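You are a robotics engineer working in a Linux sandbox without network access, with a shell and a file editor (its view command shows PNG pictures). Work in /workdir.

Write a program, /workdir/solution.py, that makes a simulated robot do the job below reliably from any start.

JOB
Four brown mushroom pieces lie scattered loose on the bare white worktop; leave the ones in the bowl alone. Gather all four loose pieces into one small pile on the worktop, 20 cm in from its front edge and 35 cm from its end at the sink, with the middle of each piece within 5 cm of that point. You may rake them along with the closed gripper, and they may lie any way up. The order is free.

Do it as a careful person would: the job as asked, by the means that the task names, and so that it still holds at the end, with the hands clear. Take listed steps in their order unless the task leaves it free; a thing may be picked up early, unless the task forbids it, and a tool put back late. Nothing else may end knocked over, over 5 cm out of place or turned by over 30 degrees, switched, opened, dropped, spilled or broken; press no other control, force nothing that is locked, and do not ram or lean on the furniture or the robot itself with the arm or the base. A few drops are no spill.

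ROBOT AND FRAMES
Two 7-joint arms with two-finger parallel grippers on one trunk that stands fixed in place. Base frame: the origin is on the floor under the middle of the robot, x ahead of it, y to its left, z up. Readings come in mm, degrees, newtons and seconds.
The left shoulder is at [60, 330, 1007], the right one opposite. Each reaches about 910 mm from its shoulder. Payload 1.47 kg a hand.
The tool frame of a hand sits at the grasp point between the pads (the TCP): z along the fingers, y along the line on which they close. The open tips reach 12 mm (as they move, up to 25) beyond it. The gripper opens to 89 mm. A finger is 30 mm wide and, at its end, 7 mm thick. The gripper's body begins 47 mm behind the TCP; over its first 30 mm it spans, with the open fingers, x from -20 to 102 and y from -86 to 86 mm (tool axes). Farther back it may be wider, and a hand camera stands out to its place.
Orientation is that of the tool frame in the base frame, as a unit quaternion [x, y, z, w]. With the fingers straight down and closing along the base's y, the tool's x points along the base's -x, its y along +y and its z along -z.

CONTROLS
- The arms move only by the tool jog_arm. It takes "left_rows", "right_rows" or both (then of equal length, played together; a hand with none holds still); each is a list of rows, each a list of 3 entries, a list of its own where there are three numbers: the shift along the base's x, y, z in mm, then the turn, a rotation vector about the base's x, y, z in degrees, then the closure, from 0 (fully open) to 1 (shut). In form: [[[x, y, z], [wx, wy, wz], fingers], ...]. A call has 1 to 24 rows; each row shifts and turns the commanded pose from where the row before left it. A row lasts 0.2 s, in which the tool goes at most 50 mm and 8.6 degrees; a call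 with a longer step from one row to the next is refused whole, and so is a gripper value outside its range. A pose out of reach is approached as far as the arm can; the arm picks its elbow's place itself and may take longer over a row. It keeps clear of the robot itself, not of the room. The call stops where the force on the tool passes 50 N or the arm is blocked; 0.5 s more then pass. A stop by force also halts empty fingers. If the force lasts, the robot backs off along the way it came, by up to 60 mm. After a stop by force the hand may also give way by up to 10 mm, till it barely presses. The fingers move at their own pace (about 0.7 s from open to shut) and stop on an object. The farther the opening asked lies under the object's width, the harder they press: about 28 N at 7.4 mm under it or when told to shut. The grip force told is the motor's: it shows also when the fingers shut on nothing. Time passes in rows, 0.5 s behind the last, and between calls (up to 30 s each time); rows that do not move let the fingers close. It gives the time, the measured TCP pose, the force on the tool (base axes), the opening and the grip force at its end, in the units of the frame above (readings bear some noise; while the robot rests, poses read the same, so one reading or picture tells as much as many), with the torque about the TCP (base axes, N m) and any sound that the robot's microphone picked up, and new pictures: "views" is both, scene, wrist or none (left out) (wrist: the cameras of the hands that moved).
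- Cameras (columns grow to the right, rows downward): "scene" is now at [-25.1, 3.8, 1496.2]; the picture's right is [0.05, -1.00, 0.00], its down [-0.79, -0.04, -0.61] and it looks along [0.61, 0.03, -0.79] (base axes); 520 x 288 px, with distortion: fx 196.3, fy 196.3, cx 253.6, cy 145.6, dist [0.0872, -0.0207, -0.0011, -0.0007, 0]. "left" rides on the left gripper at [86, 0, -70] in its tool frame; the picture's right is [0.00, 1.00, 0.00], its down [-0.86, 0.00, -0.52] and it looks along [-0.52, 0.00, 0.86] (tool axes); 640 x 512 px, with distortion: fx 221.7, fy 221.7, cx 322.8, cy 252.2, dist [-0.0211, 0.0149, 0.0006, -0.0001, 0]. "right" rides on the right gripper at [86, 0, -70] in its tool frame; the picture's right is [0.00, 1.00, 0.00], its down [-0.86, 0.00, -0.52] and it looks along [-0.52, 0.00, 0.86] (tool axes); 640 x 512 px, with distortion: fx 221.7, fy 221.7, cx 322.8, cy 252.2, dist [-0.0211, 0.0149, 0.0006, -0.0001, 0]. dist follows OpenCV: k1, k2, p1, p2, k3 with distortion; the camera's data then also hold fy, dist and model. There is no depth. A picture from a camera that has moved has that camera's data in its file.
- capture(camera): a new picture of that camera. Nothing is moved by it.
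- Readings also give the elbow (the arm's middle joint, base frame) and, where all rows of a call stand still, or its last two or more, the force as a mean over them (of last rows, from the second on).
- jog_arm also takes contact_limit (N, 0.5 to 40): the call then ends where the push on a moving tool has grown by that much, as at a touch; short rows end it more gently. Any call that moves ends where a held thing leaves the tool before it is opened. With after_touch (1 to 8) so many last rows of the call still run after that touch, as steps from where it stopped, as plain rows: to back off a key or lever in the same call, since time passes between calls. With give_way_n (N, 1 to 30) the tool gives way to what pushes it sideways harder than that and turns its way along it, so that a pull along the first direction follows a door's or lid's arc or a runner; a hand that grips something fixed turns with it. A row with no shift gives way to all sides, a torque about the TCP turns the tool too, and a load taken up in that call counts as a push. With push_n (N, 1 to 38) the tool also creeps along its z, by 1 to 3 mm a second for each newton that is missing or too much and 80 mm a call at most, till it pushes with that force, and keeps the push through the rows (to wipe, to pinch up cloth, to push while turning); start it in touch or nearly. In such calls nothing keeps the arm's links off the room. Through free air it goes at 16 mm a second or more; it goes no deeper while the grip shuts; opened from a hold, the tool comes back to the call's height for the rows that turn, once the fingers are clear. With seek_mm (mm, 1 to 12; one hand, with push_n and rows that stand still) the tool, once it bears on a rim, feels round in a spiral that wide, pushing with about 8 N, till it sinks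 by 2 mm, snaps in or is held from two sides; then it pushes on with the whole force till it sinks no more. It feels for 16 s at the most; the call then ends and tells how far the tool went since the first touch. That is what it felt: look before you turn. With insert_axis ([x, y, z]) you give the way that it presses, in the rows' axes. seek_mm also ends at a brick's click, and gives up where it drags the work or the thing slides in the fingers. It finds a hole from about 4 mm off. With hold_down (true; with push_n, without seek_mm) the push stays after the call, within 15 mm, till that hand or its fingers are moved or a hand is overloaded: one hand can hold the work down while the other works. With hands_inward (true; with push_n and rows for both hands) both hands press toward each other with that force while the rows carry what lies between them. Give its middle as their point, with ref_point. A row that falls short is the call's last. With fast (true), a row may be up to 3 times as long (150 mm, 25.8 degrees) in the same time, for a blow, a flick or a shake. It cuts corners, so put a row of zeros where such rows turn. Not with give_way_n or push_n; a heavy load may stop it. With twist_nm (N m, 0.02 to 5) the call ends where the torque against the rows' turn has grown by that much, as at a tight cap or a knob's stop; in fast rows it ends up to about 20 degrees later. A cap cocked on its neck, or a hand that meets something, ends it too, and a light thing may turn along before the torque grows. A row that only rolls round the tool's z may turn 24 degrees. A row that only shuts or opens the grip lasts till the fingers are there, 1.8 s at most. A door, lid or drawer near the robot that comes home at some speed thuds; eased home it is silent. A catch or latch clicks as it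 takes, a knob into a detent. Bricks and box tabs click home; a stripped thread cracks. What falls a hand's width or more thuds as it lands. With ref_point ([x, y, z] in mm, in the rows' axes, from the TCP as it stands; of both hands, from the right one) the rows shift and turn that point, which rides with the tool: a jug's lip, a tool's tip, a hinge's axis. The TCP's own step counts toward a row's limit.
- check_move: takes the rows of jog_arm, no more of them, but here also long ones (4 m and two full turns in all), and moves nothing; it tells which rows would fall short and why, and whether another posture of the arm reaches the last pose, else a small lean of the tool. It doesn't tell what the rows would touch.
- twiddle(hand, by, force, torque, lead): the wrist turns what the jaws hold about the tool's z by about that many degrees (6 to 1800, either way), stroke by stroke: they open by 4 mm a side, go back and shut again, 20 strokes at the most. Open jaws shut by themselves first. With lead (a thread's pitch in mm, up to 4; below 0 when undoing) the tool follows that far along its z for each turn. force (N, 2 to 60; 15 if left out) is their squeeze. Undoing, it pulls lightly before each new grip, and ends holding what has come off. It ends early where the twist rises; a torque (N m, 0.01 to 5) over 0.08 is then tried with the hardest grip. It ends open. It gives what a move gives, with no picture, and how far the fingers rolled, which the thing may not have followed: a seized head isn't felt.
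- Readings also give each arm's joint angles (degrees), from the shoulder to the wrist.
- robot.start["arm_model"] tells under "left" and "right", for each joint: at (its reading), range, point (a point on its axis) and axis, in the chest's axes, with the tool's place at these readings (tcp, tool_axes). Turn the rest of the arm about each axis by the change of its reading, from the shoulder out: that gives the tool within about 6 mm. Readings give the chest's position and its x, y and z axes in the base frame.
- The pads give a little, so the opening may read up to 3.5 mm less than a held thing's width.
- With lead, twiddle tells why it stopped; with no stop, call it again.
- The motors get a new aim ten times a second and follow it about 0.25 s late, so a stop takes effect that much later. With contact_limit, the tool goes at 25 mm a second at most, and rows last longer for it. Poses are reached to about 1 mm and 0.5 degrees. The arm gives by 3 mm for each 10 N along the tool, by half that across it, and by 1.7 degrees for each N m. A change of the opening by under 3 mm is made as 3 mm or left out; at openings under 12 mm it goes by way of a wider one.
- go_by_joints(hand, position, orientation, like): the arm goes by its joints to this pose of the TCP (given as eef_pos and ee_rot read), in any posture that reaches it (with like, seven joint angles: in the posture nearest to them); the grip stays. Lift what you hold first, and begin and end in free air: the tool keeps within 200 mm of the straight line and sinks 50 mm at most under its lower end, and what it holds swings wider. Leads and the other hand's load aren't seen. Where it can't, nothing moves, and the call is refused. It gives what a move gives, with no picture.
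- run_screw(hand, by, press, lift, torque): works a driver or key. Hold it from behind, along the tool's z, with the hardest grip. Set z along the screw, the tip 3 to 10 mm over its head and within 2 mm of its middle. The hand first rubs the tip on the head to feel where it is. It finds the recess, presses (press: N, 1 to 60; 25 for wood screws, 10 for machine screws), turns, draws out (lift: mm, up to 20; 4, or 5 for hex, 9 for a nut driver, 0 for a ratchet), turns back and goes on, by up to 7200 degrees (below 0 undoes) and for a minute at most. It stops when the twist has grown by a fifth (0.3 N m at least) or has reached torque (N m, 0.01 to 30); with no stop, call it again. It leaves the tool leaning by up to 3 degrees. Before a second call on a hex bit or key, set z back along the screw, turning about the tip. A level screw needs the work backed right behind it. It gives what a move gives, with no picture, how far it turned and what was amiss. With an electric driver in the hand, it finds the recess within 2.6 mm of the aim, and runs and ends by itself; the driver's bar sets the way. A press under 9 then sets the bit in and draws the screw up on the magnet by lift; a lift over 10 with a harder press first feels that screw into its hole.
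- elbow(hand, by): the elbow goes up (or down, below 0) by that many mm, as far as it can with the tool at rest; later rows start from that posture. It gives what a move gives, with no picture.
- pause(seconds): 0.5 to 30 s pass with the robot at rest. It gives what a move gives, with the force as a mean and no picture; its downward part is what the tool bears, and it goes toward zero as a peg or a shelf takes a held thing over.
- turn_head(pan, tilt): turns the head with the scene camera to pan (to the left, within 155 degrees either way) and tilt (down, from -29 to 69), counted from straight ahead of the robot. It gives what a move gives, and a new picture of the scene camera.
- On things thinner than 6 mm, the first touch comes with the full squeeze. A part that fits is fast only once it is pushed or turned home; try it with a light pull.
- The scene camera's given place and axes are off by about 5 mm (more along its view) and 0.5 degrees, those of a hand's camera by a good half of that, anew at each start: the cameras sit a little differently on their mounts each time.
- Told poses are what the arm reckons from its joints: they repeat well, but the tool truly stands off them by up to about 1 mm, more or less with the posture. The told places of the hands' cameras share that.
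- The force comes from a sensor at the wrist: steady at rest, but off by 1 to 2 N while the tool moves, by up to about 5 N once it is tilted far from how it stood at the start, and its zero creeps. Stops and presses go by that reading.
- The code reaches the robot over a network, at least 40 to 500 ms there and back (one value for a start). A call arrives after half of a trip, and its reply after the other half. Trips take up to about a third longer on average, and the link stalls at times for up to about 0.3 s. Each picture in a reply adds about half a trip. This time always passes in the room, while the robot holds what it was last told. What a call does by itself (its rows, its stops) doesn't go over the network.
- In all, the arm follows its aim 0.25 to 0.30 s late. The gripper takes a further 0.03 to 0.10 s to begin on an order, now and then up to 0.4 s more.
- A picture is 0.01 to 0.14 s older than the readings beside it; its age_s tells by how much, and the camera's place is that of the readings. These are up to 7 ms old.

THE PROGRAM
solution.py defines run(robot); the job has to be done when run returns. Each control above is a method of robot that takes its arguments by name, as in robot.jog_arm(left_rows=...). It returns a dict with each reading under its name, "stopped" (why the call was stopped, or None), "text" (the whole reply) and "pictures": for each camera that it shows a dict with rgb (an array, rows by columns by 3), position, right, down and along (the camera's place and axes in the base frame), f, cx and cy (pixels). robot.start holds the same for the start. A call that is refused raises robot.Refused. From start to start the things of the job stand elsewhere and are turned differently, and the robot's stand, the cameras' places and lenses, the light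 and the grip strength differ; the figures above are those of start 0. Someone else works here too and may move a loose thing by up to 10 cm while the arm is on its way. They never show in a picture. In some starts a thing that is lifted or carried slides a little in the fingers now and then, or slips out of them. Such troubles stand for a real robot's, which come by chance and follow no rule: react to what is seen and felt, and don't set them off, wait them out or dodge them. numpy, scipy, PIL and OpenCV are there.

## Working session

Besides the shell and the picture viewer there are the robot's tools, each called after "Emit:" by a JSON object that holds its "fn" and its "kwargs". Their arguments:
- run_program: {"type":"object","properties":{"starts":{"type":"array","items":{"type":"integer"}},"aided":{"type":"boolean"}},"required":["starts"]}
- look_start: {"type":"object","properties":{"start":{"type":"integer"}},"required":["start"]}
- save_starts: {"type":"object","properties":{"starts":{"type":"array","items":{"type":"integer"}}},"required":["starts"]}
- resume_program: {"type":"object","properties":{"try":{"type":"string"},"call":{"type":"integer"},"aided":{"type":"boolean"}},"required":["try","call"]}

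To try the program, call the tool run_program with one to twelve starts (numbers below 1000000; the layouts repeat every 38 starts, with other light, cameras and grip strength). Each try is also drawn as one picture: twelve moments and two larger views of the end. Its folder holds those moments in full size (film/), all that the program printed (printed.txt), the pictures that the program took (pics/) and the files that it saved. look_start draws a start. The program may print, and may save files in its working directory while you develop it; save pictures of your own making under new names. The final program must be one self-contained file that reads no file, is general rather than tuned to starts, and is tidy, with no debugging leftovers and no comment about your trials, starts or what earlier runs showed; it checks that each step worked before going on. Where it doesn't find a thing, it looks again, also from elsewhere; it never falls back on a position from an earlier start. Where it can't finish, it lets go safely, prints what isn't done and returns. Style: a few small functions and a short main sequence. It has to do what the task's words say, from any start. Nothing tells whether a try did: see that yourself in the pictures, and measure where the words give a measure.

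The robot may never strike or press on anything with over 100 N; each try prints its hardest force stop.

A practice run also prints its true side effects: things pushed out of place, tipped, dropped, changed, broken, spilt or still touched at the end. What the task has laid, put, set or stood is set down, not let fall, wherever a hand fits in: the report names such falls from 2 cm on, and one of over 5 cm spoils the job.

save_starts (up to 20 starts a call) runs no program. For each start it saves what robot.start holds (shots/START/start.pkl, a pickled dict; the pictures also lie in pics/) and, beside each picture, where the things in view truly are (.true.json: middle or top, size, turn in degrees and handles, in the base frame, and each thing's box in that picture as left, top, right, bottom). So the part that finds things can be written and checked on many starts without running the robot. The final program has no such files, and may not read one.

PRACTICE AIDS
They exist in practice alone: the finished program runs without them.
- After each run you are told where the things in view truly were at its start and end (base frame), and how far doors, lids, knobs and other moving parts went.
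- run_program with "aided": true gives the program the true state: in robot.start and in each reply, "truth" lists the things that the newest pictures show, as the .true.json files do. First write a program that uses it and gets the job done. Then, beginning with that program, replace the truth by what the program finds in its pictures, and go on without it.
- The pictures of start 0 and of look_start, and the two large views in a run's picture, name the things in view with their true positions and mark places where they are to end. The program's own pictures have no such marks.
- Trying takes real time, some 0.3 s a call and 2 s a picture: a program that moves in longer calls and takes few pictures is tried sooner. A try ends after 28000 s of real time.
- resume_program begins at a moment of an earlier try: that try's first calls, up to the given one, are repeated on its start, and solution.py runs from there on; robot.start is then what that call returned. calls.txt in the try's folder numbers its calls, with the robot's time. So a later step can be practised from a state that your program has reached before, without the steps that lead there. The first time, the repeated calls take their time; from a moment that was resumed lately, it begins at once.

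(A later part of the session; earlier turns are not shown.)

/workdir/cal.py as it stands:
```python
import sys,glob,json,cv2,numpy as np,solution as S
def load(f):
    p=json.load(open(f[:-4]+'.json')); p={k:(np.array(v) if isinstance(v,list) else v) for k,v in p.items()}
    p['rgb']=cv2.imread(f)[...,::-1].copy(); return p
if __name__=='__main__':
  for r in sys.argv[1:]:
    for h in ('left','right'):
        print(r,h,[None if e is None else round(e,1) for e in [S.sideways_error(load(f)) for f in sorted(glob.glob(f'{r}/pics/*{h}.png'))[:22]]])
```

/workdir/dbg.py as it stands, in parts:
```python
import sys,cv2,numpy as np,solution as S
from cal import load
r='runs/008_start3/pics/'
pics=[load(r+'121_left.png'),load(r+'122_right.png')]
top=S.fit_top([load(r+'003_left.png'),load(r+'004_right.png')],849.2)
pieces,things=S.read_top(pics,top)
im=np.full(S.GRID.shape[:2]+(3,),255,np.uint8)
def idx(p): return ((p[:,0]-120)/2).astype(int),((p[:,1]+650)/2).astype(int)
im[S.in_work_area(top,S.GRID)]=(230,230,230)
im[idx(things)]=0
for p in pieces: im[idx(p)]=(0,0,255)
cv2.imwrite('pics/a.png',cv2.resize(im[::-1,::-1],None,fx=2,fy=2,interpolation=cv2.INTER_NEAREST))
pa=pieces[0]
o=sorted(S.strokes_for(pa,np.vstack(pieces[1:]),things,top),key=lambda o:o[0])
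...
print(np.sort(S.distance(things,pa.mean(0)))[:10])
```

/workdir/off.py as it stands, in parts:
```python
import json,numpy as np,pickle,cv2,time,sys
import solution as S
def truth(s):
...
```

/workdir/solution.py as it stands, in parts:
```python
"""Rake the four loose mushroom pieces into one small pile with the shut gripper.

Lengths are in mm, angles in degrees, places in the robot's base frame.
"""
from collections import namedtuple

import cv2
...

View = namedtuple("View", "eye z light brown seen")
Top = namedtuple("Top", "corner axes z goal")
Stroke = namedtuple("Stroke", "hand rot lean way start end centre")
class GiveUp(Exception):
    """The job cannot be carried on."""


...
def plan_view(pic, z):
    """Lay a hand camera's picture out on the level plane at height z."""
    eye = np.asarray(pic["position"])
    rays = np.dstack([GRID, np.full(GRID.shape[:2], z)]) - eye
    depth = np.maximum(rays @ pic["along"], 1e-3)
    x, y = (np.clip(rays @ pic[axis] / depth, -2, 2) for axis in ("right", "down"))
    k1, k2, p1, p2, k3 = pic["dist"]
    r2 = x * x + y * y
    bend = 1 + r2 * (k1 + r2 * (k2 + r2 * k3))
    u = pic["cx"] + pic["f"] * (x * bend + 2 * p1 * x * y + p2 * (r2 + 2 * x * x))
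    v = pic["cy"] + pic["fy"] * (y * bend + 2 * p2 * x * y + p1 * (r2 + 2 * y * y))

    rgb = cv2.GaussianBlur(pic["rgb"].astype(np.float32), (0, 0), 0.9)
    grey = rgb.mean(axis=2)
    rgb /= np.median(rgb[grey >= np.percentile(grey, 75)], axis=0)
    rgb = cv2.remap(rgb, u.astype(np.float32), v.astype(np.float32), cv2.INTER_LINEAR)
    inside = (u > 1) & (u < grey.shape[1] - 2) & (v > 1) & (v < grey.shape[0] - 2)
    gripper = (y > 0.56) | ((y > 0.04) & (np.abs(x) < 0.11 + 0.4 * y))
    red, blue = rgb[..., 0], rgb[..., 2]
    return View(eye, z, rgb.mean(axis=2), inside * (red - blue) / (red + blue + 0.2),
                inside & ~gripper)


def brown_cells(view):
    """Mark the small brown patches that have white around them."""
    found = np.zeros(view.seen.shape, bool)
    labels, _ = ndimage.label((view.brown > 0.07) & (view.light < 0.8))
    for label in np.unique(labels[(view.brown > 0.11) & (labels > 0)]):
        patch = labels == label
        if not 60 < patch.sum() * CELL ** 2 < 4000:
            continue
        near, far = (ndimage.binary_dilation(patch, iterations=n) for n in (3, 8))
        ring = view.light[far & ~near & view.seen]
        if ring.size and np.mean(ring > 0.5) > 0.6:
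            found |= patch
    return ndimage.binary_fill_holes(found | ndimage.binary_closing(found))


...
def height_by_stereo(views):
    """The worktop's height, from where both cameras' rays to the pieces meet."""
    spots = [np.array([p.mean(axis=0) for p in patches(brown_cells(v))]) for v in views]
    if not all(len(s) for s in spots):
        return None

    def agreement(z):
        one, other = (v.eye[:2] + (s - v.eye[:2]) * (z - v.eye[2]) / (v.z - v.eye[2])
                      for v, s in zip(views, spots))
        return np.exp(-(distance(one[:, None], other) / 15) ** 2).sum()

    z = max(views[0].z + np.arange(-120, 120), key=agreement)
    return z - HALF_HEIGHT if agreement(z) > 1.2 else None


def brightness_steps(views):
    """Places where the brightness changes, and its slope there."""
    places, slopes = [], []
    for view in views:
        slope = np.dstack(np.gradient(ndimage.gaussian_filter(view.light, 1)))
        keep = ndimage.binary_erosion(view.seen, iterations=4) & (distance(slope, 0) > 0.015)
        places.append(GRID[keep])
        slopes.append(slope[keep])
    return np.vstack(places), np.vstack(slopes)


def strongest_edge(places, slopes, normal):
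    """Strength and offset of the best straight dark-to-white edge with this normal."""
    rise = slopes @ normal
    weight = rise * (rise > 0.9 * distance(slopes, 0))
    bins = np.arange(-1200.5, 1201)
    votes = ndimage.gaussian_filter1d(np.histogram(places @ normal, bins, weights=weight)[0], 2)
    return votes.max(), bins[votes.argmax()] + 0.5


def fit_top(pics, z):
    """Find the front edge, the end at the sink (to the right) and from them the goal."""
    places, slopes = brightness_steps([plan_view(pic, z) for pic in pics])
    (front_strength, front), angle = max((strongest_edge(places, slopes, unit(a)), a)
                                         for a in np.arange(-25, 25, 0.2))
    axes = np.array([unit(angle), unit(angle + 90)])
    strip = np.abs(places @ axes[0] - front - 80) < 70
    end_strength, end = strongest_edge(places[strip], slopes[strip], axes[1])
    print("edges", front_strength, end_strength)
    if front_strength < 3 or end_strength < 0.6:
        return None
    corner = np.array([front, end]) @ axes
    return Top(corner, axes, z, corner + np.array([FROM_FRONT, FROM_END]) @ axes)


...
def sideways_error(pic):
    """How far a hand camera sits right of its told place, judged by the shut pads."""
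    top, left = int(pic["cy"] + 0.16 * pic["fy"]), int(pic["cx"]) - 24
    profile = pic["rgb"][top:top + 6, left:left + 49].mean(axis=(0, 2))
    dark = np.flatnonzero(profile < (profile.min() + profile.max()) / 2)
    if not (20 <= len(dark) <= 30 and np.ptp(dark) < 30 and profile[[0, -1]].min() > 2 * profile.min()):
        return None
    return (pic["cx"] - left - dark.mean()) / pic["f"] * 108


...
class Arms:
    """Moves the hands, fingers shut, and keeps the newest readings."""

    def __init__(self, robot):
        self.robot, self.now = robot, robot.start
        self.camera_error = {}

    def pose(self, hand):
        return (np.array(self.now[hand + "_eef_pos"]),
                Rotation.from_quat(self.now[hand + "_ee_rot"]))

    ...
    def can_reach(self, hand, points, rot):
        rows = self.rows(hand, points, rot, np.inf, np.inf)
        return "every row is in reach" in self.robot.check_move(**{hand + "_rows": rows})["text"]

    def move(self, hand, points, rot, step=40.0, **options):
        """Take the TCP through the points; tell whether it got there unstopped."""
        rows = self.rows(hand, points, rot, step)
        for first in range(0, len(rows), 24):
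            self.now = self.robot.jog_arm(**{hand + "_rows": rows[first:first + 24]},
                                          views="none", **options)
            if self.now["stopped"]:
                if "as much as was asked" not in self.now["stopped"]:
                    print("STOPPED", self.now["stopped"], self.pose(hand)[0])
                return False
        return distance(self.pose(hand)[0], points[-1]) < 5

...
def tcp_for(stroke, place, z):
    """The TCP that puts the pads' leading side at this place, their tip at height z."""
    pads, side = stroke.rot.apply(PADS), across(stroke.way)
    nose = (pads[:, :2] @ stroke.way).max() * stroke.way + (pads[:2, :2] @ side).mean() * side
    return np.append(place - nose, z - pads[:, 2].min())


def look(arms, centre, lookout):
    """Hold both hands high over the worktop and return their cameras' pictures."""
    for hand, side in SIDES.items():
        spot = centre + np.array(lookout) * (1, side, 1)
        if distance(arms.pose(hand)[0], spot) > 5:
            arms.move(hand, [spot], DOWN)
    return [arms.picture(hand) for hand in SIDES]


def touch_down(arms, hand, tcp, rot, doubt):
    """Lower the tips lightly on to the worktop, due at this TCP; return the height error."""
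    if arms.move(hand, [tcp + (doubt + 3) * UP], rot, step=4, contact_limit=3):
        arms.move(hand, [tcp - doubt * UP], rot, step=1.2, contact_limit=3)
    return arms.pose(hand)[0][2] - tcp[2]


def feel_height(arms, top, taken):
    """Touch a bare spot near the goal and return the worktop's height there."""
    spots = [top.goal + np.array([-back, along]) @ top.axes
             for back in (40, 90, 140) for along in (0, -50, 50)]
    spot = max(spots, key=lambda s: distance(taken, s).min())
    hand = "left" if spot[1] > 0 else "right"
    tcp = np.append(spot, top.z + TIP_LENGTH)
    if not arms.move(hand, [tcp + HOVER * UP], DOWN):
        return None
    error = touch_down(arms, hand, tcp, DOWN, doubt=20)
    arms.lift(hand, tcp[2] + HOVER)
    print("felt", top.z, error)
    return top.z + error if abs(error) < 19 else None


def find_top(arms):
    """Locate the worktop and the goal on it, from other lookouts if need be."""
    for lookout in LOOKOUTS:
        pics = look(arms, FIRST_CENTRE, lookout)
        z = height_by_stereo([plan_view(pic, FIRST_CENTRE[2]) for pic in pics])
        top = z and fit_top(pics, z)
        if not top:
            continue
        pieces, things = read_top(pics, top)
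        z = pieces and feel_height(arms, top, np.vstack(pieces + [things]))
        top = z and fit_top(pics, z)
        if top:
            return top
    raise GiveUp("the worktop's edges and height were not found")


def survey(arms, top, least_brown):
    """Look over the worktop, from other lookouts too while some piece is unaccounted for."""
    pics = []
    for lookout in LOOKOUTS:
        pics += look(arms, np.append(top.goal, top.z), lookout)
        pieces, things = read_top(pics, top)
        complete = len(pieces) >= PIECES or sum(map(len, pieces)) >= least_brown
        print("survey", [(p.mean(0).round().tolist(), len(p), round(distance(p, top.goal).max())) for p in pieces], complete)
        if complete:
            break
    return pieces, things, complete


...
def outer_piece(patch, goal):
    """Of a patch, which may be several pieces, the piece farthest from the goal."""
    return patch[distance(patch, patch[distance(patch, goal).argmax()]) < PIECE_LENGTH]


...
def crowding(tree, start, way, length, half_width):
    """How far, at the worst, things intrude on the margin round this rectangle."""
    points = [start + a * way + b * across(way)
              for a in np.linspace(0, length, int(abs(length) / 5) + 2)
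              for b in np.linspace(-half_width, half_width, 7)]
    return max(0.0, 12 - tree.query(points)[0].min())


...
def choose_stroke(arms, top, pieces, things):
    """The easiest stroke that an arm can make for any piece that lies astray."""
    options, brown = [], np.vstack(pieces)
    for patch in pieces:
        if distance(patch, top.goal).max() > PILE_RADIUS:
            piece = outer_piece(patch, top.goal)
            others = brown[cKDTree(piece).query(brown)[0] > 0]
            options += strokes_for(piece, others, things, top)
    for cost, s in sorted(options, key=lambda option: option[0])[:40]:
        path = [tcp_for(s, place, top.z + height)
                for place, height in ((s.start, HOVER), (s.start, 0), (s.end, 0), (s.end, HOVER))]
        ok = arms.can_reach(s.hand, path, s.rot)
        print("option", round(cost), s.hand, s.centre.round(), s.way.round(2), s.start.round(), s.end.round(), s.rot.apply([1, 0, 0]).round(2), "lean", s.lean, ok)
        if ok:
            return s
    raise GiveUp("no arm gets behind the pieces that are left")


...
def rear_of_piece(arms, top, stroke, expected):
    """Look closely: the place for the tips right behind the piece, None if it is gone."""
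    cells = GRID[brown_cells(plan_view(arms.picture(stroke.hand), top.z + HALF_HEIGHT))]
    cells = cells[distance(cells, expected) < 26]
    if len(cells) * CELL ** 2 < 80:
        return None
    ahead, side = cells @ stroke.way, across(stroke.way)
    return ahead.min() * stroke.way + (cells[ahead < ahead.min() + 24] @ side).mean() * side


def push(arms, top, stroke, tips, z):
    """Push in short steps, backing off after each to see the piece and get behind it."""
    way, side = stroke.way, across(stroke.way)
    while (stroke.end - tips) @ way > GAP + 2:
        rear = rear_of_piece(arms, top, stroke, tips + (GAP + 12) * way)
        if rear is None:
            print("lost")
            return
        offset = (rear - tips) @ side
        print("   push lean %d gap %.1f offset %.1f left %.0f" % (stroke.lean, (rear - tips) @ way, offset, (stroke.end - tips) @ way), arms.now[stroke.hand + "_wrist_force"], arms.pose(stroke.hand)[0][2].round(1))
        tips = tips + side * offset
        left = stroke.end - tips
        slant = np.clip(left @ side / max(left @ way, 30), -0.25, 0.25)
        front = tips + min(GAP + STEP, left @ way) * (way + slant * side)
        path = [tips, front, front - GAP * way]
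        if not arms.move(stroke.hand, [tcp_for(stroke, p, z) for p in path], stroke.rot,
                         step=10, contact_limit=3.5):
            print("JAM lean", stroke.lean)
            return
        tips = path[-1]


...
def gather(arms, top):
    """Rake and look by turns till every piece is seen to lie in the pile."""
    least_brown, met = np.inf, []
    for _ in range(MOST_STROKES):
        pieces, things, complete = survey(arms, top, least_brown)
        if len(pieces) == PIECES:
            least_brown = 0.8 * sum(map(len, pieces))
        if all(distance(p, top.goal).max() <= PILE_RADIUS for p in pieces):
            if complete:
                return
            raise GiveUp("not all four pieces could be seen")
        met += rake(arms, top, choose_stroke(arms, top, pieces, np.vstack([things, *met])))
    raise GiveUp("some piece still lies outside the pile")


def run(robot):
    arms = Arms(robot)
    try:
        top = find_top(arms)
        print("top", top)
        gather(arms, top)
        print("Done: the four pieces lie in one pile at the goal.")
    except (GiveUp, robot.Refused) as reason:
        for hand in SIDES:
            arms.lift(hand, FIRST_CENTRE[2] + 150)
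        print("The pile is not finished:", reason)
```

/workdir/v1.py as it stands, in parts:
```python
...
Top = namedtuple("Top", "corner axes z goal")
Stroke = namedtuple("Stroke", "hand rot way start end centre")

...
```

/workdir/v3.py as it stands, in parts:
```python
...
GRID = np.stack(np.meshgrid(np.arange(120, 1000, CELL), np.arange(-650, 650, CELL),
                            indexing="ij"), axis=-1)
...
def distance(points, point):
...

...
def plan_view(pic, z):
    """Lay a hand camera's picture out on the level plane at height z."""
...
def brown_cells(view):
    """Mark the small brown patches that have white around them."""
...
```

View /workdir/pics/a.png

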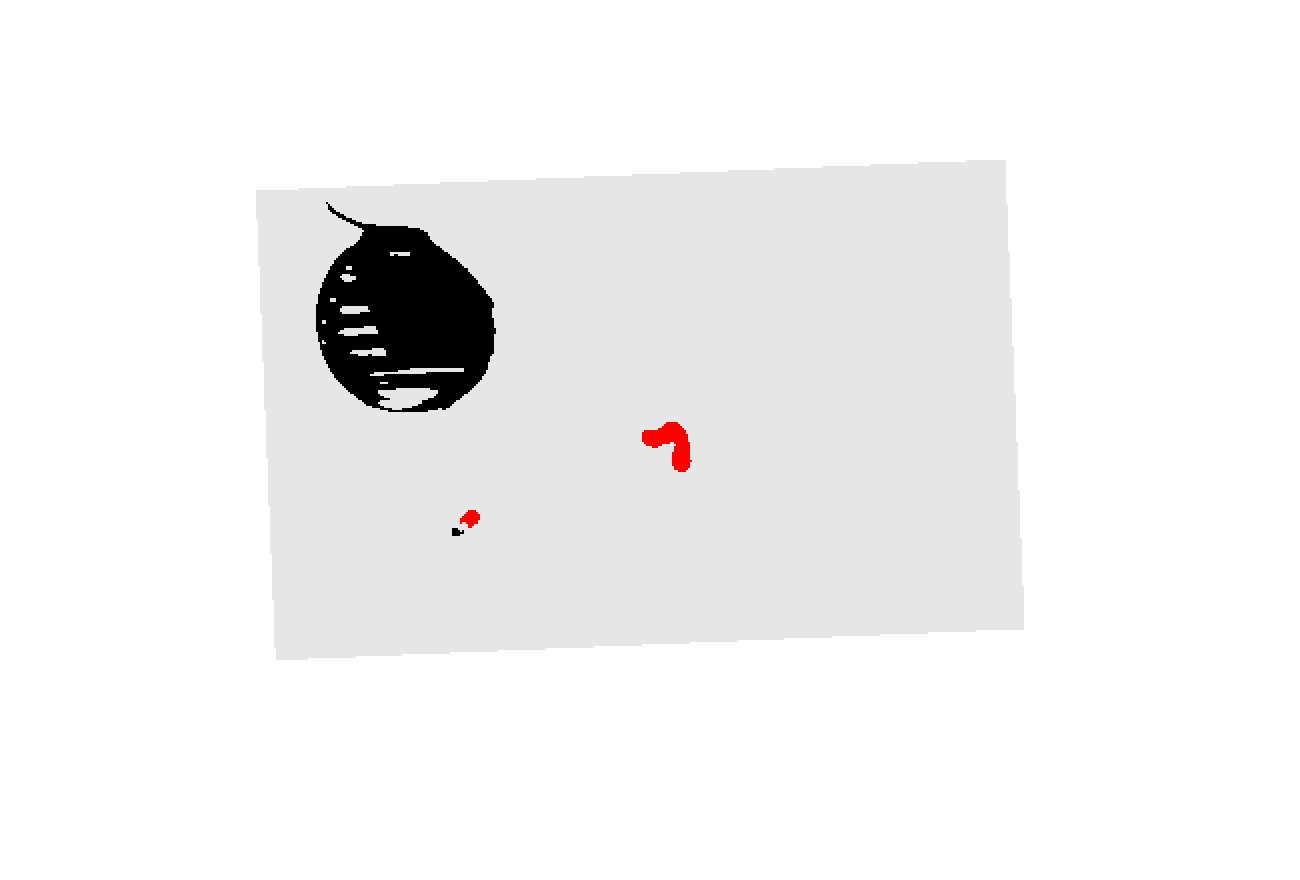

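```bash
cd /workdir && cat > seg.py <<'E'
import pickle,json,numpy as np,cv2,solution as S
from scipy import ndimage
from multiprocessing import Pool
def grow(view,m,thr,it):
    white=ndimage.grey_closing(view.light,25)
    return ndimage.binary_fill_holes(ndimage.binary_dilation(m,iterations=it,mask=view.light<thr*white))
def job(s):
    d=pickle.load(open(f'shots/{s}/start.pkl','rb')); out=[]; tiles=[]
    for c in S.SIDES:
        v=S.plan_view(d['pictures'][c],856.); m=S.brown_cells(v)
        ms=[m,grow(v,m,0.6,8),grow(v,m,0.68,8),grow(v,m,0.75,8)]
        for t in json.load(open(f'shots/{s}/pics/000_{c}.true.json'))['things']:
            if not t['name'].startswith('mush'): continue
            ce=np.array(t['centre'][:2]); near=S.distance(S.GRID,ce)<34
            if not v.seen[near].all() or S.distance(ce,v.eye[:2])>330: continue
            out.append([t['size'][0]]+[x for k in ms for x in ((k&near).sum(), S.distance(S.GRID[k&near].mean(0),ce) if (k&near).any() else 99)])
            i,j=int((ce[0]-120)/2),int((ce[1]+650)/2); sl=np.s_[i-18:i+18,j-18:j+18]
            im=cv2.cvtColor(cv2.resize((np.clip(v.light[sl],0,1)*255).astype(np.uint8),(108,108),interpolation=cv2.INTER_CUBIC),cv2.COLOR_GRAY2BGR)
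            for k,col in ((ms[2],(0,200,0)),(ms[0],(0,0,255))):
                cs,_=cv2.findContours(cv2.resize(k[sl].astype(np.uint8),(108,108),interpolation=cv2.INTER_NEAREST),cv2.RETR_EXTERNAL,cv2.CHAIN_APPROX_NONE)
                cv2.drawContours(im,cs,-1,col,1)
            tiles.append((t['size'][0],im))
    return out,tiles
if __name__=='__main__':
    with Pool(4) as p: R=p.map(job,range(38))
    a=np.array([r for o,_ in R for r in o])
    for z in np.unique(a[:,0]):
        b=a[a[:,0]==z]
        print(z,len(b),' | '.join('area %d..%d..%d err %.1f max %.1f'%(b[:,k].min(),np.median(b[:,k]),b[:,k].max(),b[:,k+1].mean(),b[:,k+1].max()) for k in (1,3,5,7)))
    T=[t[1] for t in sorted([t for _,ts in R for t in ts],key=lambda t:-t[0])][:132]
    while len(T)%12: T.append(T[0]*0)
    cv2.imwrite('pics/a.png',np.vstack([np.hstack(T[i:i+12]) for i in range(0,len(T),12)]))
E
nproc; time python seg.py
```

```text
2
23.0 1 area 93..93..93 err 2.4 max 2.4 | area 113..113..113 err 2.1 max 2.1 | area 121..121..121 err 2.2 max 2.2 | area 140..140..140 err 2.2 max 2.2
30.0 31 area 82..113..129 err 4.3 max 11.4 | area 109..123..149 err 4.4 max 12.5 | area 119..134..159 err 4.5 max 13.6 | area 137..155..182 err 4.7 max 14.8
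33.0 25 area 82..103..143 err 3.9 max 8.1 | area 93..117..152 err 3.4 max 7.6 | area 112..128..164 err 3.2 max 7.7 | area 131..146..183 err 3.2 max 8.0
real	0m7.059s
user	0m12.283s
sys	0m0.702s
```

View /workdir/pics/a.png

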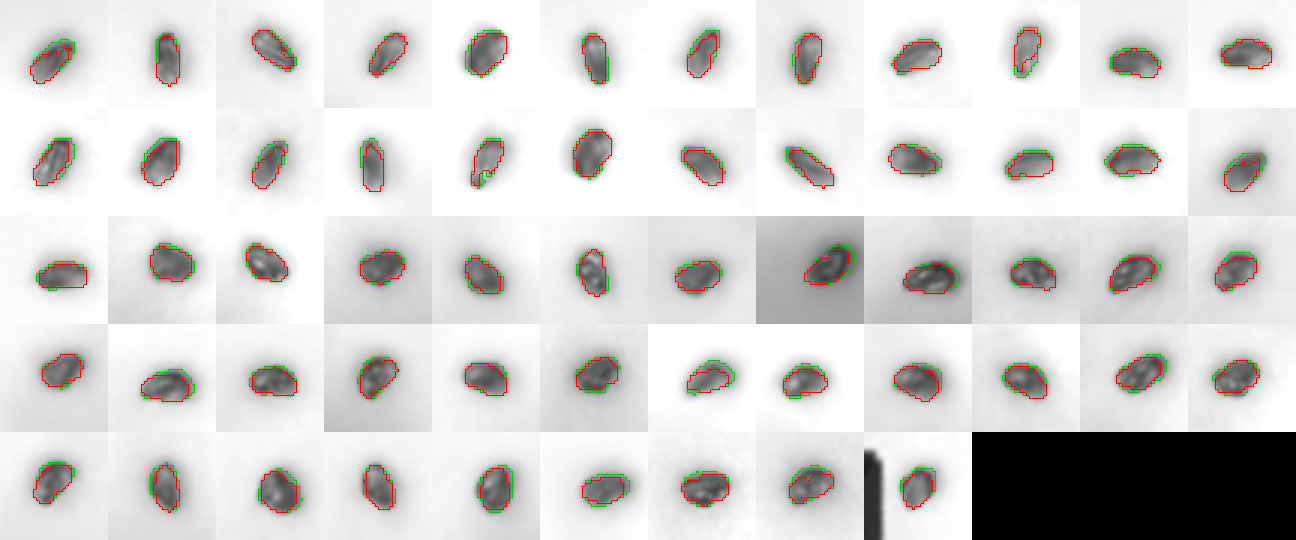

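```bash
cd /workdir && cat > clean.py <<'E'
"""Rake the four loose mushroom pieces into one small pile with the shut gripper.

The hand cameras find the worktop's corner and the pieces. Each piece is then pushed
to the goal with the narrow side of the shut pads, camera first, so that it stays in view.
Lengths are in mm, angles in degrees, places in the robot's base frame.
"""
from collections import namedtuple

import cv2
import numpy as np
from scipy import ndimage
from scipy.spatial import cKDTree
from scipy.spatial.transform import Rotation

# The job.
PIECES = 4
FROM_FRONT, FROM_END = 200.0, 350.0
PILE_RADIUS = 44.0        # the whole of every piece has to end this near the goal
WORK_AREA = (470, 750)    # depth and length of worktop searched, from its corner
FREE_DEPTH = 390.0        # farther in than this, crockery may stand in the hand's way
PIECE_LENGTH, HALF_HEIGHT = 36.0, 6.0

# The robot. PADS and BODY are corners of the shut gripper, in tool axes.
SIDES = {"left": 1, "right": -1}
SHOULDER = np.array([60.0, 330.0, 1007.0])
WRIST_BACK, WRIST_ASIDE, WRIST_REACH = 247.0, 76.0, 635.0
TIP_LENGTH, CAMERA_TO_PADS = 25.0, 108.0
PADS = np.array([[x, y, z] for x, z in ((15, 20), (10, 25), (-10, 25), (-15, 20))
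                 for y in (-6, 6)], float)
BODY = np.array([[x, side * y, -47] for x, y in ((102, 25), (20, 50), (-20, 50))
                 for side in (-1, 1)], float)
DOWN = Rotation.from_quat([0, 1, 0, 0])
UP = np.array([0.0, 0.0, 1.0])

# The way of working.
AHEAD = np.array([550.0, 0.0, 850.0])   # looked at till the goal is known
LOOKOUTS = [(-80, 220, 300), (-30, 150, 250), (-130, 280, 330)]
APPROACH = 100.0          # length of the guarded way down, along the fingers
GAP = 7.0                 # between the pads and a piece before a push
SKIM = 1.5                # between the pads and the worktop during a push
BODY_ROOM = 25.0          # between the gripper's body and the worktop
STEP = 16.0               # of a push between two looks
STOP_SHORT = 24.0         # of the goal, for the pads
MOST_STROKES = 24

# The plan view on which all pictures are laid out.
CELL = 2.0
GRID = np.stack(np.meshgrid(np.arange(120, 1000, CELL), np.arange(-650, 650, CELL),
                            indexing="ij"), axis=-1)

View = namedtuple("View", "eye z light brown seen")
Top = namedtuple("Top", "corner axes z goal")
Stroke = namedtuple("Stroke", "hand rot way start end centre")


class GiveUp(Exception):
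    """The job cannot be carried on."""


def unit(degrees):
    return np.array([np.cos(np.radians(degrees)), np.sin(np.radians(degrees))])


def across(way):
    return np.array([-way[1], way[0]])


def distance(points, point):
    return np.linalg.norm(points - point, axis=-1)


# ---------------------------------------------------------------- seeing

def plan_view(pic, z):
    """Lay a hand camera's picture out on the level plane at height z."""
    eye = np.asarray(pic["position"])
    rays = np.dstack([GRID, np.full(GRID.shape[:2], z)]) - eye
    depth = np.maximum(rays @ pic["along"], 1e-3)
    x, y = (np.clip(rays @ pic[axis] / depth, -2, 2) for axis in ("right", "down"))
    k1, k2, p1, p2, k3 = pic["dist"]
    r2 = x * x + y * y
    bend = 1 + r2 * (k1 + r2 * (k2 + r2 * k3))
    u = pic["cx"] + pic["f"] * (x * bend + 2 * p1 * x * y + p2 * (r2 + 2 * x * x))
    v = pic["cy"] + pic["fy"] * (y * bend + 2 * p2 * x * y + p1 * (r2 + 2 * y * y))

    rgb = cv2.GaussianBlur(pic["rgb"].astype(np.float32), (0, 0), 0.9)
    grey = rgb.mean(axis=2)
    rgb /= np.median(rgb[grey >= np.percentile(grey, 75)], axis=0)
    rgb = cv2.remap(rgb, u.astype(np.float32), v.astype(np.float32), cv2.INTER_LINEAR)
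    inside = (u > 1) & (u < grey.shape[1] - 2) & (v > 1) & (v < grey.shape[0] - 2)
    gripper = (y > 0.56) | ((y > 0.04) & (np.abs(x) < 0.11 + 0.4 * y))
    red, blue = rgb[..., 0], rgb[..., 2]
    return View(eye, z, rgb.mean(axis=2), inside * (red - blue) / (red + blue + 0.2),
                inside & ~gripper)


def brown_cells(view):
    """Mark the small brown patches that have white around them."""
    found = np.zeros(view.seen.shape, bool)
    labels, _ = ndimage.label((view.brown > 0.07) & (view.light < 0.8))
    for label in np.unique(labels[(view.brown > 0.11) & (labels > 0)]):
        patch = labels == label
        if not 60 < patch.sum() * CELL ** 2 < 4000:
            continue
        near, far = (ndimage.binary_dilation(patch, iterations=n) for n in (3, 8))
        ring = view.light[far & ~near & view.seen]
        if ring.size and np.mean(ring > 0.5) > 0.6:
            found |= patch
    return ndimage.binary_fill_holes(found | ndimage.binary_closing(found))


def piece_cells(view):
    """The brown patches with their dark, glossy parts, which show no colour from afar."""
    dark = view.seen & (view.light < 0.65 * ndimage.grey_closing(view.light, 25))
    return ndimage.binary_fill_holes(
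        ndimage.binary_dilation(brown_cells(view), iterations=6, mask=dark))


def patches(cells):
    labels, count = ndimage.label(cells, np.ones((3, 3)))
    return [GRID[labels == label] for label in range(1, count + 1)]


def height_by_stereo(views):
    """The worktop's height, from where both cameras' rays to the pieces meet."""
    spots = [np.array([p.mean(axis=0) for p in patches(brown_cells(v))]) for v in views]
    if not all(len(s) for s in spots):
        return None

    def agreement(z):
        one, other = (v.eye[:2] + (s - v.eye[:2]) * (z - v.eye[2]) / (v.z - v.eye[2])
                      for v, s in zip(views, spots))
        return np.exp(-(distance(one[:, None], other) / 15) ** 2).sum()

    z = max(views[0].z + np.arange(-120, 120), key=agreement)
    return z - HALF_HEIGHT if agreement(z) > 1.2 else None


def brightness_steps(views):
    """Places where the brightness changes, and its slope there."""
    places, slopes = [], []
    for view in views:
        slope = np.dstack(np.gradient(ndimage.gaussian_filter(view.light, 1)))
        keep = ndimage.binary_erosion(view.seen, iterations=4) & (distance(slope, 0) > 0.015)
        places.append(GRID[keep])
        slopes.append(slope[keep])
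    return np.vstack(places), np.vstack(slopes)


def strongest_edge(places, slopes, normal):
    """Strength and offset of the best straight dark-to-white edge with this normal."""
    rise = slopes @ normal
    weight = rise * (rise > 0.9 * distance(slopes, 0))
    bins = np.arange(-1200.5, 1201)
    votes = ndimage.gaussian_filter1d(np.histogram(places @ normal, bins, weights=weight)[0], 2)
    return votes.max(), bins[votes.argmax()] + 0.5


def fit_top(pics, z):
    """Find the front edge, the end at the sink (to the right) and from them the goal."""
    places, slopes = brightness_steps([plan_view(pic, z) for pic in pics])
    (front_strength, front), angle = max((strongest_edge(places, slopes, unit(a)), a)
                                         for a in np.arange(-25, 25, 0.2))
    axes = np.array([unit(angle), unit(angle + 90)])
    strip = np.abs(places @ axes[0] - front - 80) < 70
    end_strength, end = strongest_edge(places[strip], slopes[strip], axes[1])
    if front_strength < 3 or end_strength < 0.6:
        return None
    corner = np.array([front, end]) @ axes
    return Top(corner, axes, z, corner + np.array([FROM_FRONT, FROM_END]) @ axes)


def on_top(top, places):
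    """How far these places lie from the worktop's front edge and from its end."""
    return (places - top.corner) @ top.axes.T


def in_work_area(top, places):
    local = on_top(top, places)
    return np.all((local > 0) & (local < WORK_AREA), axis=-1)


def best_seen_pieces(views):
    """The pieces' cells in several views, each heap from the camera that sees it best."""
    masks = [piece_cells(view) for view in views]
    heaps, count = ndimage.label(ndimage.binary_dilation(np.any(masks, axis=0), iterations=3))
    cells = np.zeros(heaps.shape, bool)
    for heap in (heaps == label for label in range(1, count + 1)):
        ranks = [(not mask[heap].any(), not view.seen[heap].all(),
                  distance(GRID[heap].mean(axis=0), view.eye[:2]))
                 for view, mask in zip(views, masks)]
        cells |= heap & masks[ranks.index(min(ranks))]
    return cells


def read_top(pics, top):
    """The patches of mushroom on the worktop, and the places that other things take up."""
    views = [plan_view(pic, top.z + HALF_HEIGHT) for pic in pics]
    cells = best_seen_pieces(views)
    seen = np.any([v.seen for v in views], axis=0)
    white = np.any([v.seen & (v.light > 0.5) for v in views], axis=0)
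    inner = ndimage.binary_erosion(in_work_area(top, GRID), iterations=6)
    dark = seen & ~white & inner & ~ndimage.binary_dilation(cells, iterations=3)
    return [p for p in patches(cells) if in_work_area(top, p.mean(axis=0))], GRID[dark]


def sideways_error(pic):
    """How far a hand camera sits right of its told place, judged by the shut pads."""
    row, column = int(pic["cy"] + 0.16 * pic["fy"]), int(pic["cx"]) - 24
    profile = pic["rgb"][row:row + 6, column:column + 49].mean(axis=(0, 2))
    dark = np.flatnonzero(profile < (profile.min() + profile.max()) / 2)
    on_white = profile[[0, -1]].min() > 2 * profile.min()
    if not (on_white and 20 <= len(dark) <= 30 and np.ptp(dark) < 30):
        return None
    return (pic["cx"] - column - dark.mean()) / pic["f"] * CAMERA_TO_PADS


# ---------------------------------------------------------------- moving

class Arms:
    """Moves the hands, fingers shut, and keeps the newest readings."""

    def __init__(self, robot):
        self.robot, self.now = robot, robot.start
        self.camera_error = {}

    def pose(self, hand):
        return (np.array(self.now[hand + "_eef_pos"]),
                Rotation.from_quat(self.now[hand + "_ee_rot"]))

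    def rows(self, hand, points, rot, step, turn_step=8.0):
        here, now = self.pose(hand)
        turn, rows = (rot * now.inv()).as_rotvec(degrees=True), []
        for point in points:
            count = int(max(distance(point, here) / step, distance(turn, 0) / turn_step)) + 1
            rows += [[((point - here) / count).tolist(), (turn / count).tolist(), 1.0]] * count
            here, turn = point, np.zeros(3)
        return rows

    def can_reach(self, hand, points, rot):
        rows = self.rows(hand, points, rot, np.inf, np.inf)
        return "every row is in reach" in self.robot.check_move(**{hand + "_rows": rows})["text"]

    def move(self, hand, points, rot, step=40.0, **options):
        """Take the TCP through the points; tell whether it got there unstopped."""
        rows = self.rows(hand, points, rot, step)
        for first in range(0, len(rows), 24):
            self.now = self.robot.jog_arm(**{hand + "_rows": rows[first:first + 24]},
                                          views="none", **options)
            if self.now["stopped"]:
                return False
        return distance(self.pose(hand)[0], points[-1]) < 5

    def withdraw(self, hand, top_z):
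        """Draw a hand that is near the worktop back along its fingers."""
        here, rot = self.pose(hand)
        axis = rot.apply(UP)
        length = APPROACH + (here[2] - top_z) / axis[2] + TIP_LENGTH
        if length > 10:
            self.move(hand, [here - length * axis], rot, step=20)

    def picture(self, hand):
        pic = dict(self.robot.capture(camera=hand)["pictures"][hand])
        if self.camera_error.get(hand) is None:
            self.camera_error[hand] = sideways_error(pic)
        pic["position"] = pic["position"] + (self.camera_error[hand] or 0) * pic["right"]
        return pic


def tcp_for(stroke, place, z):
    """The TCP that puts the pads' leading side at this place, their tip at height z."""
    pads, side = stroke.rot.apply(PADS), across(stroke.way)
    nose = (pads[:, :2] @ stroke.way).max() * stroke.way + (pads[:2, :2] @ side).mean() * side
    return np.append(place - nose, z - pads[:, 2].min())


def drawn_back(tcp, rot, length=APPROACH):
    return tcp - length * rot.apply(UP)


def look(arms, centre, lookout):
    """Hold both hands high over the worktop and return their cameras' pictures."""
    for hand, side in SIDES.items():
        spot = centre + np.array(lookout) * (1, side, 1)
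        if distance(arms.pose(hand)[0], spot) > 5:
            arms.move(hand, [spot], DOWN)
    return [arms.picture(hand) for hand in SIDES]


def touch_down(arms, hand, tcp, rot, doubt):
    """Lower the tips lightly on to the worktop, due at this TCP; return the height error."""
    if arms.move(hand, [drawn_back(tcp, rot, doubt + 4)], rot, step=4.5, contact_limit=3):
        arms.move(hand, [drawn_back(tcp, rot, -doubt)], rot, step=1.2, contact_limit=3)
    return arms.pose(hand)[0][2] - tcp[2]


def feel_height(arms, top, taken):
    """Touch a bare spot near the goal and return the worktop's height there."""
    spots = [top.goal + np.array([-back, along]) @ top.axes
             for back in (40, 90, 140) for along in (0, -50, 50)]
    spot = max(spots, key=lambda s: distance(taken, s).min())
    hand = "left" if spot[1] > 0 else "right"
    tcp = np.append(spot, top.z + TIP_LENGTH)
    if not arms.move(hand, [drawn_back(tcp, DOWN)], DOWN):
        return None
    error = touch_down(arms, hand, tcp, DOWN, doubt=20)
    arms.withdraw(hand, top.z)
    return top.z + error if abs(error) < 19 else None


def find_top(arms):
    """Locate the worktop and the goal on it, from other lookouts if need be."""
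    for lookout in LOOKOUTS:
        pics = look(arms, AHEAD, lookout)
        z = height_by_stereo([plan_view(pic, AHEAD[2]) for pic in pics])
        top = z and fit_top(pics, z)
        if not top:
            continue
        pieces, things = read_top(pics, top)
        z = pieces and feel_height(arms, top, np.vstack(pieces + [things]))
        top = z and fit_top(pics, z)
        if top:
            return top
    raise GiveUp("the worktop's edges and height were not found")


def survey(arms, top, least_area):
    """Look over the worktop, from other lookouts too while some piece is unaccounted for."""
    pics = []
    for lookout in LOOKOUTS:
        pics += look(arms, np.append(top.goal, top.z), lookout)
        pieces, things = read_top(pics, top)
        complete = len(pieces) >= PIECES or sum(map(len, pieces)) >= least_area
        if complete:
            break
    return pieces, things, complete


# ---------------------------------------------------------------- planning

def outer_piece(patch, goal):
    """Of a patch, which may be several pieces, the piece farthest from the goal."""
    return patch[distance(patch, patch[distance(patch, goal).argmax()]) < PIECE_LENGTH]


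def wrist_distance(hand, tcp, rot):
    axis = rot.apply(UP)
    arm = tcp - WRIST_BACK * axis - SHOULDER * (1, SIDES[hand], 1)
    return np.hypot(arm @ axis, distance(np.cross(arm, axis), 0) - WRIST_ASIDE)


def holds(heading, place):
    """Ways to hold a hand camera first: upright, or leaning toward its shoulder."""
    for hand, side in SIDES.items():
        yaw = (side * (heading - 180) + 15) % 360 - 15
        inward = SHOULDER[:2] * (1, side) - place
        axis = np.append(across(inward), 0) / distance(inward, 0)
        for lean in (0, 10, 20, 30, 40) if yaw <= 175 else ():
            yield hand, lean, (Rotation.from_rotvec(lean * axis, degrees=True)
                               * Rotation.from_euler("z", side * yaw, degrees=True) * DOWN)


def strain(stroke, top):
    """The cost of a long reach and of a hand far in on the worktop; inf where it can't be."""
    tcps = [tcp_for(stroke, place, top.z) for place in (stroke.start, stroke.end)]
    stretch = max(wrist_distance(stroke.hand, point, stroke.rot)
                  for tcp in tcps for point in (tcp, drawn_back(tcp, stroke.rot)))
    body = np.vstack([tcp + stroke.rot.apply(BODY) for tcp in tcps])
    if stretch > WRIST_REACH or body[:, 2].min() < top.z + BODY_ROOM:
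        return np.inf
    depth = on_top(top, body[:, :2])[:, 0].max()
    return 0.3 * max(0, stretch - 560) + 3 * max(0, depth - FREE_DEPTH)


def crowding(tree, start, way, length, half_width):
    """How far, at the worst, things intrude on the margin round this rectangle."""
    points = [start + a * way + b * across(way)
              for a in np.linspace(0, length, int(abs(length) / 5) + 2)
              for b in np.linspace(-half_width, half_width, 7)]
    return max(0.0, 12 - tree.query(points)[0].min())


def strokes_for(piece, others, things, top):
    """Straight strokes, with costs, that bring a piece to the goal or out of a tight spot."""
    centre = piece.mean(axis=0)
    to_goal = top.goal - centre
    everything, fixed = cKDTree(np.vstack([others, things])), cKDTree(things)
    for turn in range(-100, 101, 10):
        heading = np.degrees(np.arctan2(to_goal[1], to_goal[0])) + turn
        way = unit(heading)
        rear = centre + way * ((piece - centre) @ way).min()
        start = rear - GAP * way
        end = rear + way * max(40, 0.7 * to_goal @ way) if turn else top.goal - STOP_SHORT * way
        if not in_work_area(top, end + PIECE_LENGTH * way):
            continue
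        cost = (abs(turn) + 20 * bool(turn)
                + 12 * crowding(everything, start, way, -30, 10)
                + 4 * crowding(fixed, start, way, distance(end, start) + 20, 12))
        for hand, lean, rot in holds(heading, start):
            stroke = Stroke(hand, rot, way, start, end, centre)
            yield cost + 0.03 * lean ** 2 + strain(stroke, top), stroke


def choose_stroke(arms, top, pieces, things):
    """The easiest stroke that an arm can make for any piece that lies astray."""
    options, cells = [], np.vstack(pieces)
    for patch in pieces:
        if distance(patch, top.goal).max() > PILE_RADIUS:
            piece = outer_piece(patch, top.goal)
            others = cells[cKDTree(piece).query(cells)[0] > 0]
            options += strokes_for(piece, others, things, top)
    for cost, stroke in sorted(options, key=lambda option: option[0])[:40]:
        first, last = (tcp_for(stroke, place, top.z) for place in (stroke.start, stroke.end))
        path = [drawn_back(first, stroke.rot), first, last, drawn_back(last, stroke.rot)]
        if cost < np.inf and arms.can_reach(stroke.hand, path, stroke.rot):
            return stroke
    raise GiveUp("no arm gets behind the pieces that are left")


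# ---------------------------------------------------------------- raking

def rear_of_piece(arms, top, stroke, expected):
    """Look closely: the place for the tips right behind the piece, None if it is gone."""
    cells = GRID[brown_cells(plan_view(arms.picture(stroke.hand), top.z + HALF_HEIGHT))]
    cells = cells[distance(cells, expected) < 26]
    if len(cells) * CELL ** 2 < 80:
        return None
    ahead, side = cells @ stroke.way, across(stroke.way)
    return ahead.min() * stroke.way + (cells[ahead < ahead.min() + 24] @ side).mean() * side


def push(arms, top, stroke, tips, z):
    """Push in short steps, backing off after each to see the piece and get behind it.

    Return whether the piece came along to the stroke's end.
    """
    way, side = stroke.way, across(stroke.way)
    while (stroke.end - tips) @ way > GAP + 2:
        rear = rear_of_piece(arms, top, stroke, tips + (GAP + 12) * way)
        if rear is None:
            return False
        tips = tips + side * ((rear - tips) @ side)
        left = stroke.end - tips
        slant = np.clip(left @ side / max(left @ way, 30), -0.25, 0.25)
        front = tips + min(GAP + STEP, left @ way) * (way + slant * side)
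        path = [tips, front, front - GAP * way]
        if not arms.move(stroke.hand, [tcp_for(stroke, p, z) for p in path], stroke.rot,
                         step=10, contact_limit=3.5):
            return False
        tips = path[-1]
    return True


def rake(arms, top, stroke):
    """Make one stroke; return False if the hand was hindered or the piece stayed behind."""
    hand, rot = stroke.hand, stroke.rot
    if not arms.move(hand, [drawn_back(tcp_for(stroke, stroke.start, top.z), rot)], rot):
        return False
    rear = rear_of_piece(arms, top, stroke, stroke.centre)
    if rear is None or distance(rear - GAP * stroke.way, stroke.start) > 15:
        return False
    tips = rear - GAP * stroke.way
    error = touch_down(arms, hand, tcp_for(stroke, tips, top.z), rot, doubt=5)
    z = top.z + SKIM + (error if error > -3.5 else 0)
    done = (error < 3 and arms.move(hand, [tcp_for(stroke, tips, z)], rot)
            and push(arms, top, stroke, tips, z))
    arms.withdraw(hand, top.z)
    return done


def gather(arms, top):
    """Rake and look by turns till every piece is seen to lie in the pile."""
    least_area, bad_starts = np.inf, []
    for _ in range(MOST_STROKES):
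        pieces, things, complete = survey(arms, top, least_area)
        if len(pieces) == PIECES:
            least_area = 0.8 * sum(map(len, pieces))
        if all(distance(p, top.goal).max() <= PILE_RADIUS for p in pieces):
            if complete:
                return
            raise GiveUp("not all four pieces could be seen")
        stroke = choose_stroke(arms, top, pieces, np.vstack([things, *bad_starts]))
        heel = stroke.start - 20 * stroke.way
        bad_starts = [] if rake(arms, top, stroke) else bad_starts + [heel]
    raise GiveUp("some piece still lies outside the pile")


def run(robot):
    arms = Arms(robot)
    try:
        gather(arms, find_top(arms))
        print("Done: the four pieces lie in one pile at the goal.")
    except (GiveUp, robot.Refused) as reason:
        print("The pile is not finished:", reason)
        for hand in SIDES:
            arms.withdraw(hand, AHEAD[2])
E
cat > tail.py <<'E'


# ---- development logging
def _wrap(name, show):
    f = globals()[name]
    def g(*a, **k):
        r = f(*a, **k)
        show(r, *a, **k)
        return r
    globals()[name] = g
def _lean(rot): return round(np.degrees(np.arccos(min(1, -rot.apply(UP)[2]))))
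_wrap("find_top", lambda r, *a: print("top", r.goal.round(1), round(r.z, 1), r.axes[0].round(3)))
_wrap("survey", lambda r, arms, top, la: print("survey t=%.0f" % arms.now["clock"], [(on_top(top, p.mean(0)).round().tolist(), len(p), round(distance(p, top.goal).max())) for p in r[0]], r[2], "least %.0f" % la))
_wrap("choose_stroke", lambda s, arms, top, *a: print("stroke", s.hand, "piece", on_top(top, s.centre).round(), "way", s.way.round(2), "end", on_top(top, s.end).round(), "lean", _lean(s.rot), "strain %.0f" % strain(s, top)))
_wrap("touch_down", lambda r, *a, **k: print("touch %.1f" % r))
_wrap("rear_of_piece", lambda r, arms, top, s, e: print("   rear", None if r is None else "ahead %.1f side %.1f" % ((r - e) @ s.way, (r - e) @ across(s.way)), "from start" if e is s.centre else "", (r - GAP * s.way - s.start).round(1) if e is s.centre and r is not None else "", arms.now[s.hand + "_wrist_force"]))
_wrap("rake", lambda r, *a: r or print("FAILED stroke"))
_move = Arms.move
def _m(self, hand, points, rot, *a, **k):
    r = _move(self, hand, points, rot, *a, **k)
    if not r and k.get("step") != 1.2:
        print("STOP", hand, k, self.now["stopped"], self.pose(hand)[0], points[-1].round(1))
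    return r
Arms.move = _m
_can = Arms.can_reach
def _c(self, *a):
    r = _can(self, *a)
    if not r: print("unreachable option")
    return r
Arms.can_reach = _c
E
cat clean.py tail.py > solution.py; sed -i 's/import solution as S/import clean as S/' off.py; sed -i 's/,solution as S/,clean as S/' cal.py dbg.py zoom.py seg.py; python off.py; python dbg.py 2>&1 | head -3
```

```text
0 853.0 goal err [-0.3 -0.1] ang 0.2 [(2, 155), (3, 169)] 1.2s
1 853.0 goal err [-1.6  2.3] ang -0.0 [(1, 122), (2, 119)] 1.2s
2 None goal err [-4.5 -4.5] ang -0.8 [(6, 152), (12, 146)] 1.1s
3 852.0 goal err [-0.9 -0.6] ang -0.4 [(4, 129), (2, 130), (4, 112), (9, 160)] 1.0s
4 844.0 goal err [-2.4 -0.7] ang -0.2 [(6, 126), (7, 161), (12, 131)] 1.0s
5 850.0 goal err [-3.2 -1.8] ang 0.2 [(7, 168), (8, 119), (9, 99), (10, 166)] 1.1s
6 852.0 goal err [1.7 2.2] ang -0.2 [(2, 123), (3, 131), (2, 111), (1, 187)] 1.1s
7 844.0 goal err [ 0.9 -3.7] ang -0.4 [(4, 119), (3, 134), (6, 161), (6, 103)] 1.4s
8 847.0 goal err [-1.3 -0.5] ang 1.0 [(3, 116), (5, 118), (5, 189), (7, 125)] 0.9s
9 849.0 goal err [ 1.2 -4.1] ang -0.2 [(4, 167), (6, 126)] 1.2s
10 841.0 goal err [1.1 1. ] ang -0.8 [(5, 107), (13, 139), (9, 96), (15, 158)] 1.1s
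11 844.0 goal err [4.  0.1] ang 0.2 [(1, 114), (3, 142), (8, 149)] 1.0s
12 842.0 goal err [-0.9 -2.2] ang 0.2 [(13, 163), (8, 172), (15, 139)] 1.1s
13 846.0 goal err [1.  3.5] ang 0.4 [(1, 118), (11, 153), (7, 109), (12, 125)] 1.1s
14 848.0 goal err [-0.8  2.5] ang 0.2 [(10, 156), (2, 169), (11, 131)] 1.1s
15 854.0 goal err [4.  6.9] ang -0.4 [(4, 127), (3, 119), (2, 133), (6, 154)] 1.0s
16 844.0 goal err [-0.1 -4.8] ang 0.2 [(5, 129), (1, 127), (3, 169)] 1.1s
17 855.0 goal err [-0.8  7.6] ang 0.6 [(4, 108), (8, 117), (9, 106), (2, 163)] 1.4s
18 None goal err [1.1 3.1] ang 0.8 [(13, 175), (9, 135), (12, 116)] 1.5s
19 852.0 goal err [4.  0.6] ang -0.4 [(2, 125), (4, 130), (3, 137), (1, 112)] 1.5s
20 846.0 goal err [-1.3 -0.6] ang -0.0 [(4, 124), (3, 136), (2, 190), (8, 116)] 1.4s
21 852.0 goal err [-1.7 -1.3] ang 0.6 [(1, 140), (1, 127), (2, 118), (2, 166)] 1.5s
22 848.0 goal err [-2.1 -3. ] ang -0.0 [(3, 155), (2, 117), (5, 192)] 1.5s
23 853.0 goal err [-0.5  0.1] ang -0.6 [(3, 115), (4, 130), (7, 130), (2, 114)] 1.4s
24 841.0 goal err [1.1 0.8] ang 0.2 [(5, 122), (8, 153)] 1.5s
25 853.0 goal err [3.4 1. ] ang -0.2 [(5, 112), (2, 127)] 1.8s
26 846.0 goal err [-0.1 -4.4] ang -0.6 [(4, 135), (2, 155), (5, 119), (5, 104)] 1.6s
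27 None goal err [2.5 3.9] ang -0.8 [(2, 125), (6, 123), (4, 152), (3, 73)] 1.6s
28 851.0 goal err [-2.2 -3.4] ang -0.4 [(3, 106), (6, 128), (5, 149)] 1.8s
29 850.0 goal err [0.1 0.8] ang 0.2 [(2, 122), (2, 160), (4, 151), (1, 145)] 1.7s
30 847.0 goal err [ 1.2 -1.8] ang -0.4 [(2, 119), (1, 120), (4, 144), (4, 102)] 1.2s
31 856.0 goal err [0.3 4.2] ang -0.0 [(6, 138), (6, 192), (6, 93), (5, 137)] 1.1s
32 847.0 goal err [2.1 4.7] ang -0.0 [(4, 118), (1, 122), (2, 127)] 1.8s
33 854.0 goal err [ 1.6 -4. ] ang -0.2 [(1, 143), (5, 124), (3, 155), (6, 150)] 1.7s
34 844.0 goal err [2.6 1.8] ang -0.2 [(5, 125), (9, 181), (6, 137)] 1.8s
35 849.0 goal err [-0.2 -0.7] ang -0.0 [(6, 107), (4, 154)] 1.1s
36 852.0 goal err [-2.7 -5.6] ang -0.0 [(2, 133), (5, 191), (3, 184)] 0.9s
37 854.0 goal err [-2.1  3. ] ang -0.4 [(0, 185), (1, 135), (2, 122)] 1.1s
Traceback (most recent call last):
  File "/workdir/dbg.py", line 15, in <module>
    for c,s in o[:8]: print(round(c),s.hand,s.way.round(2),s.lean,s.start.round(),s.end.round())
```

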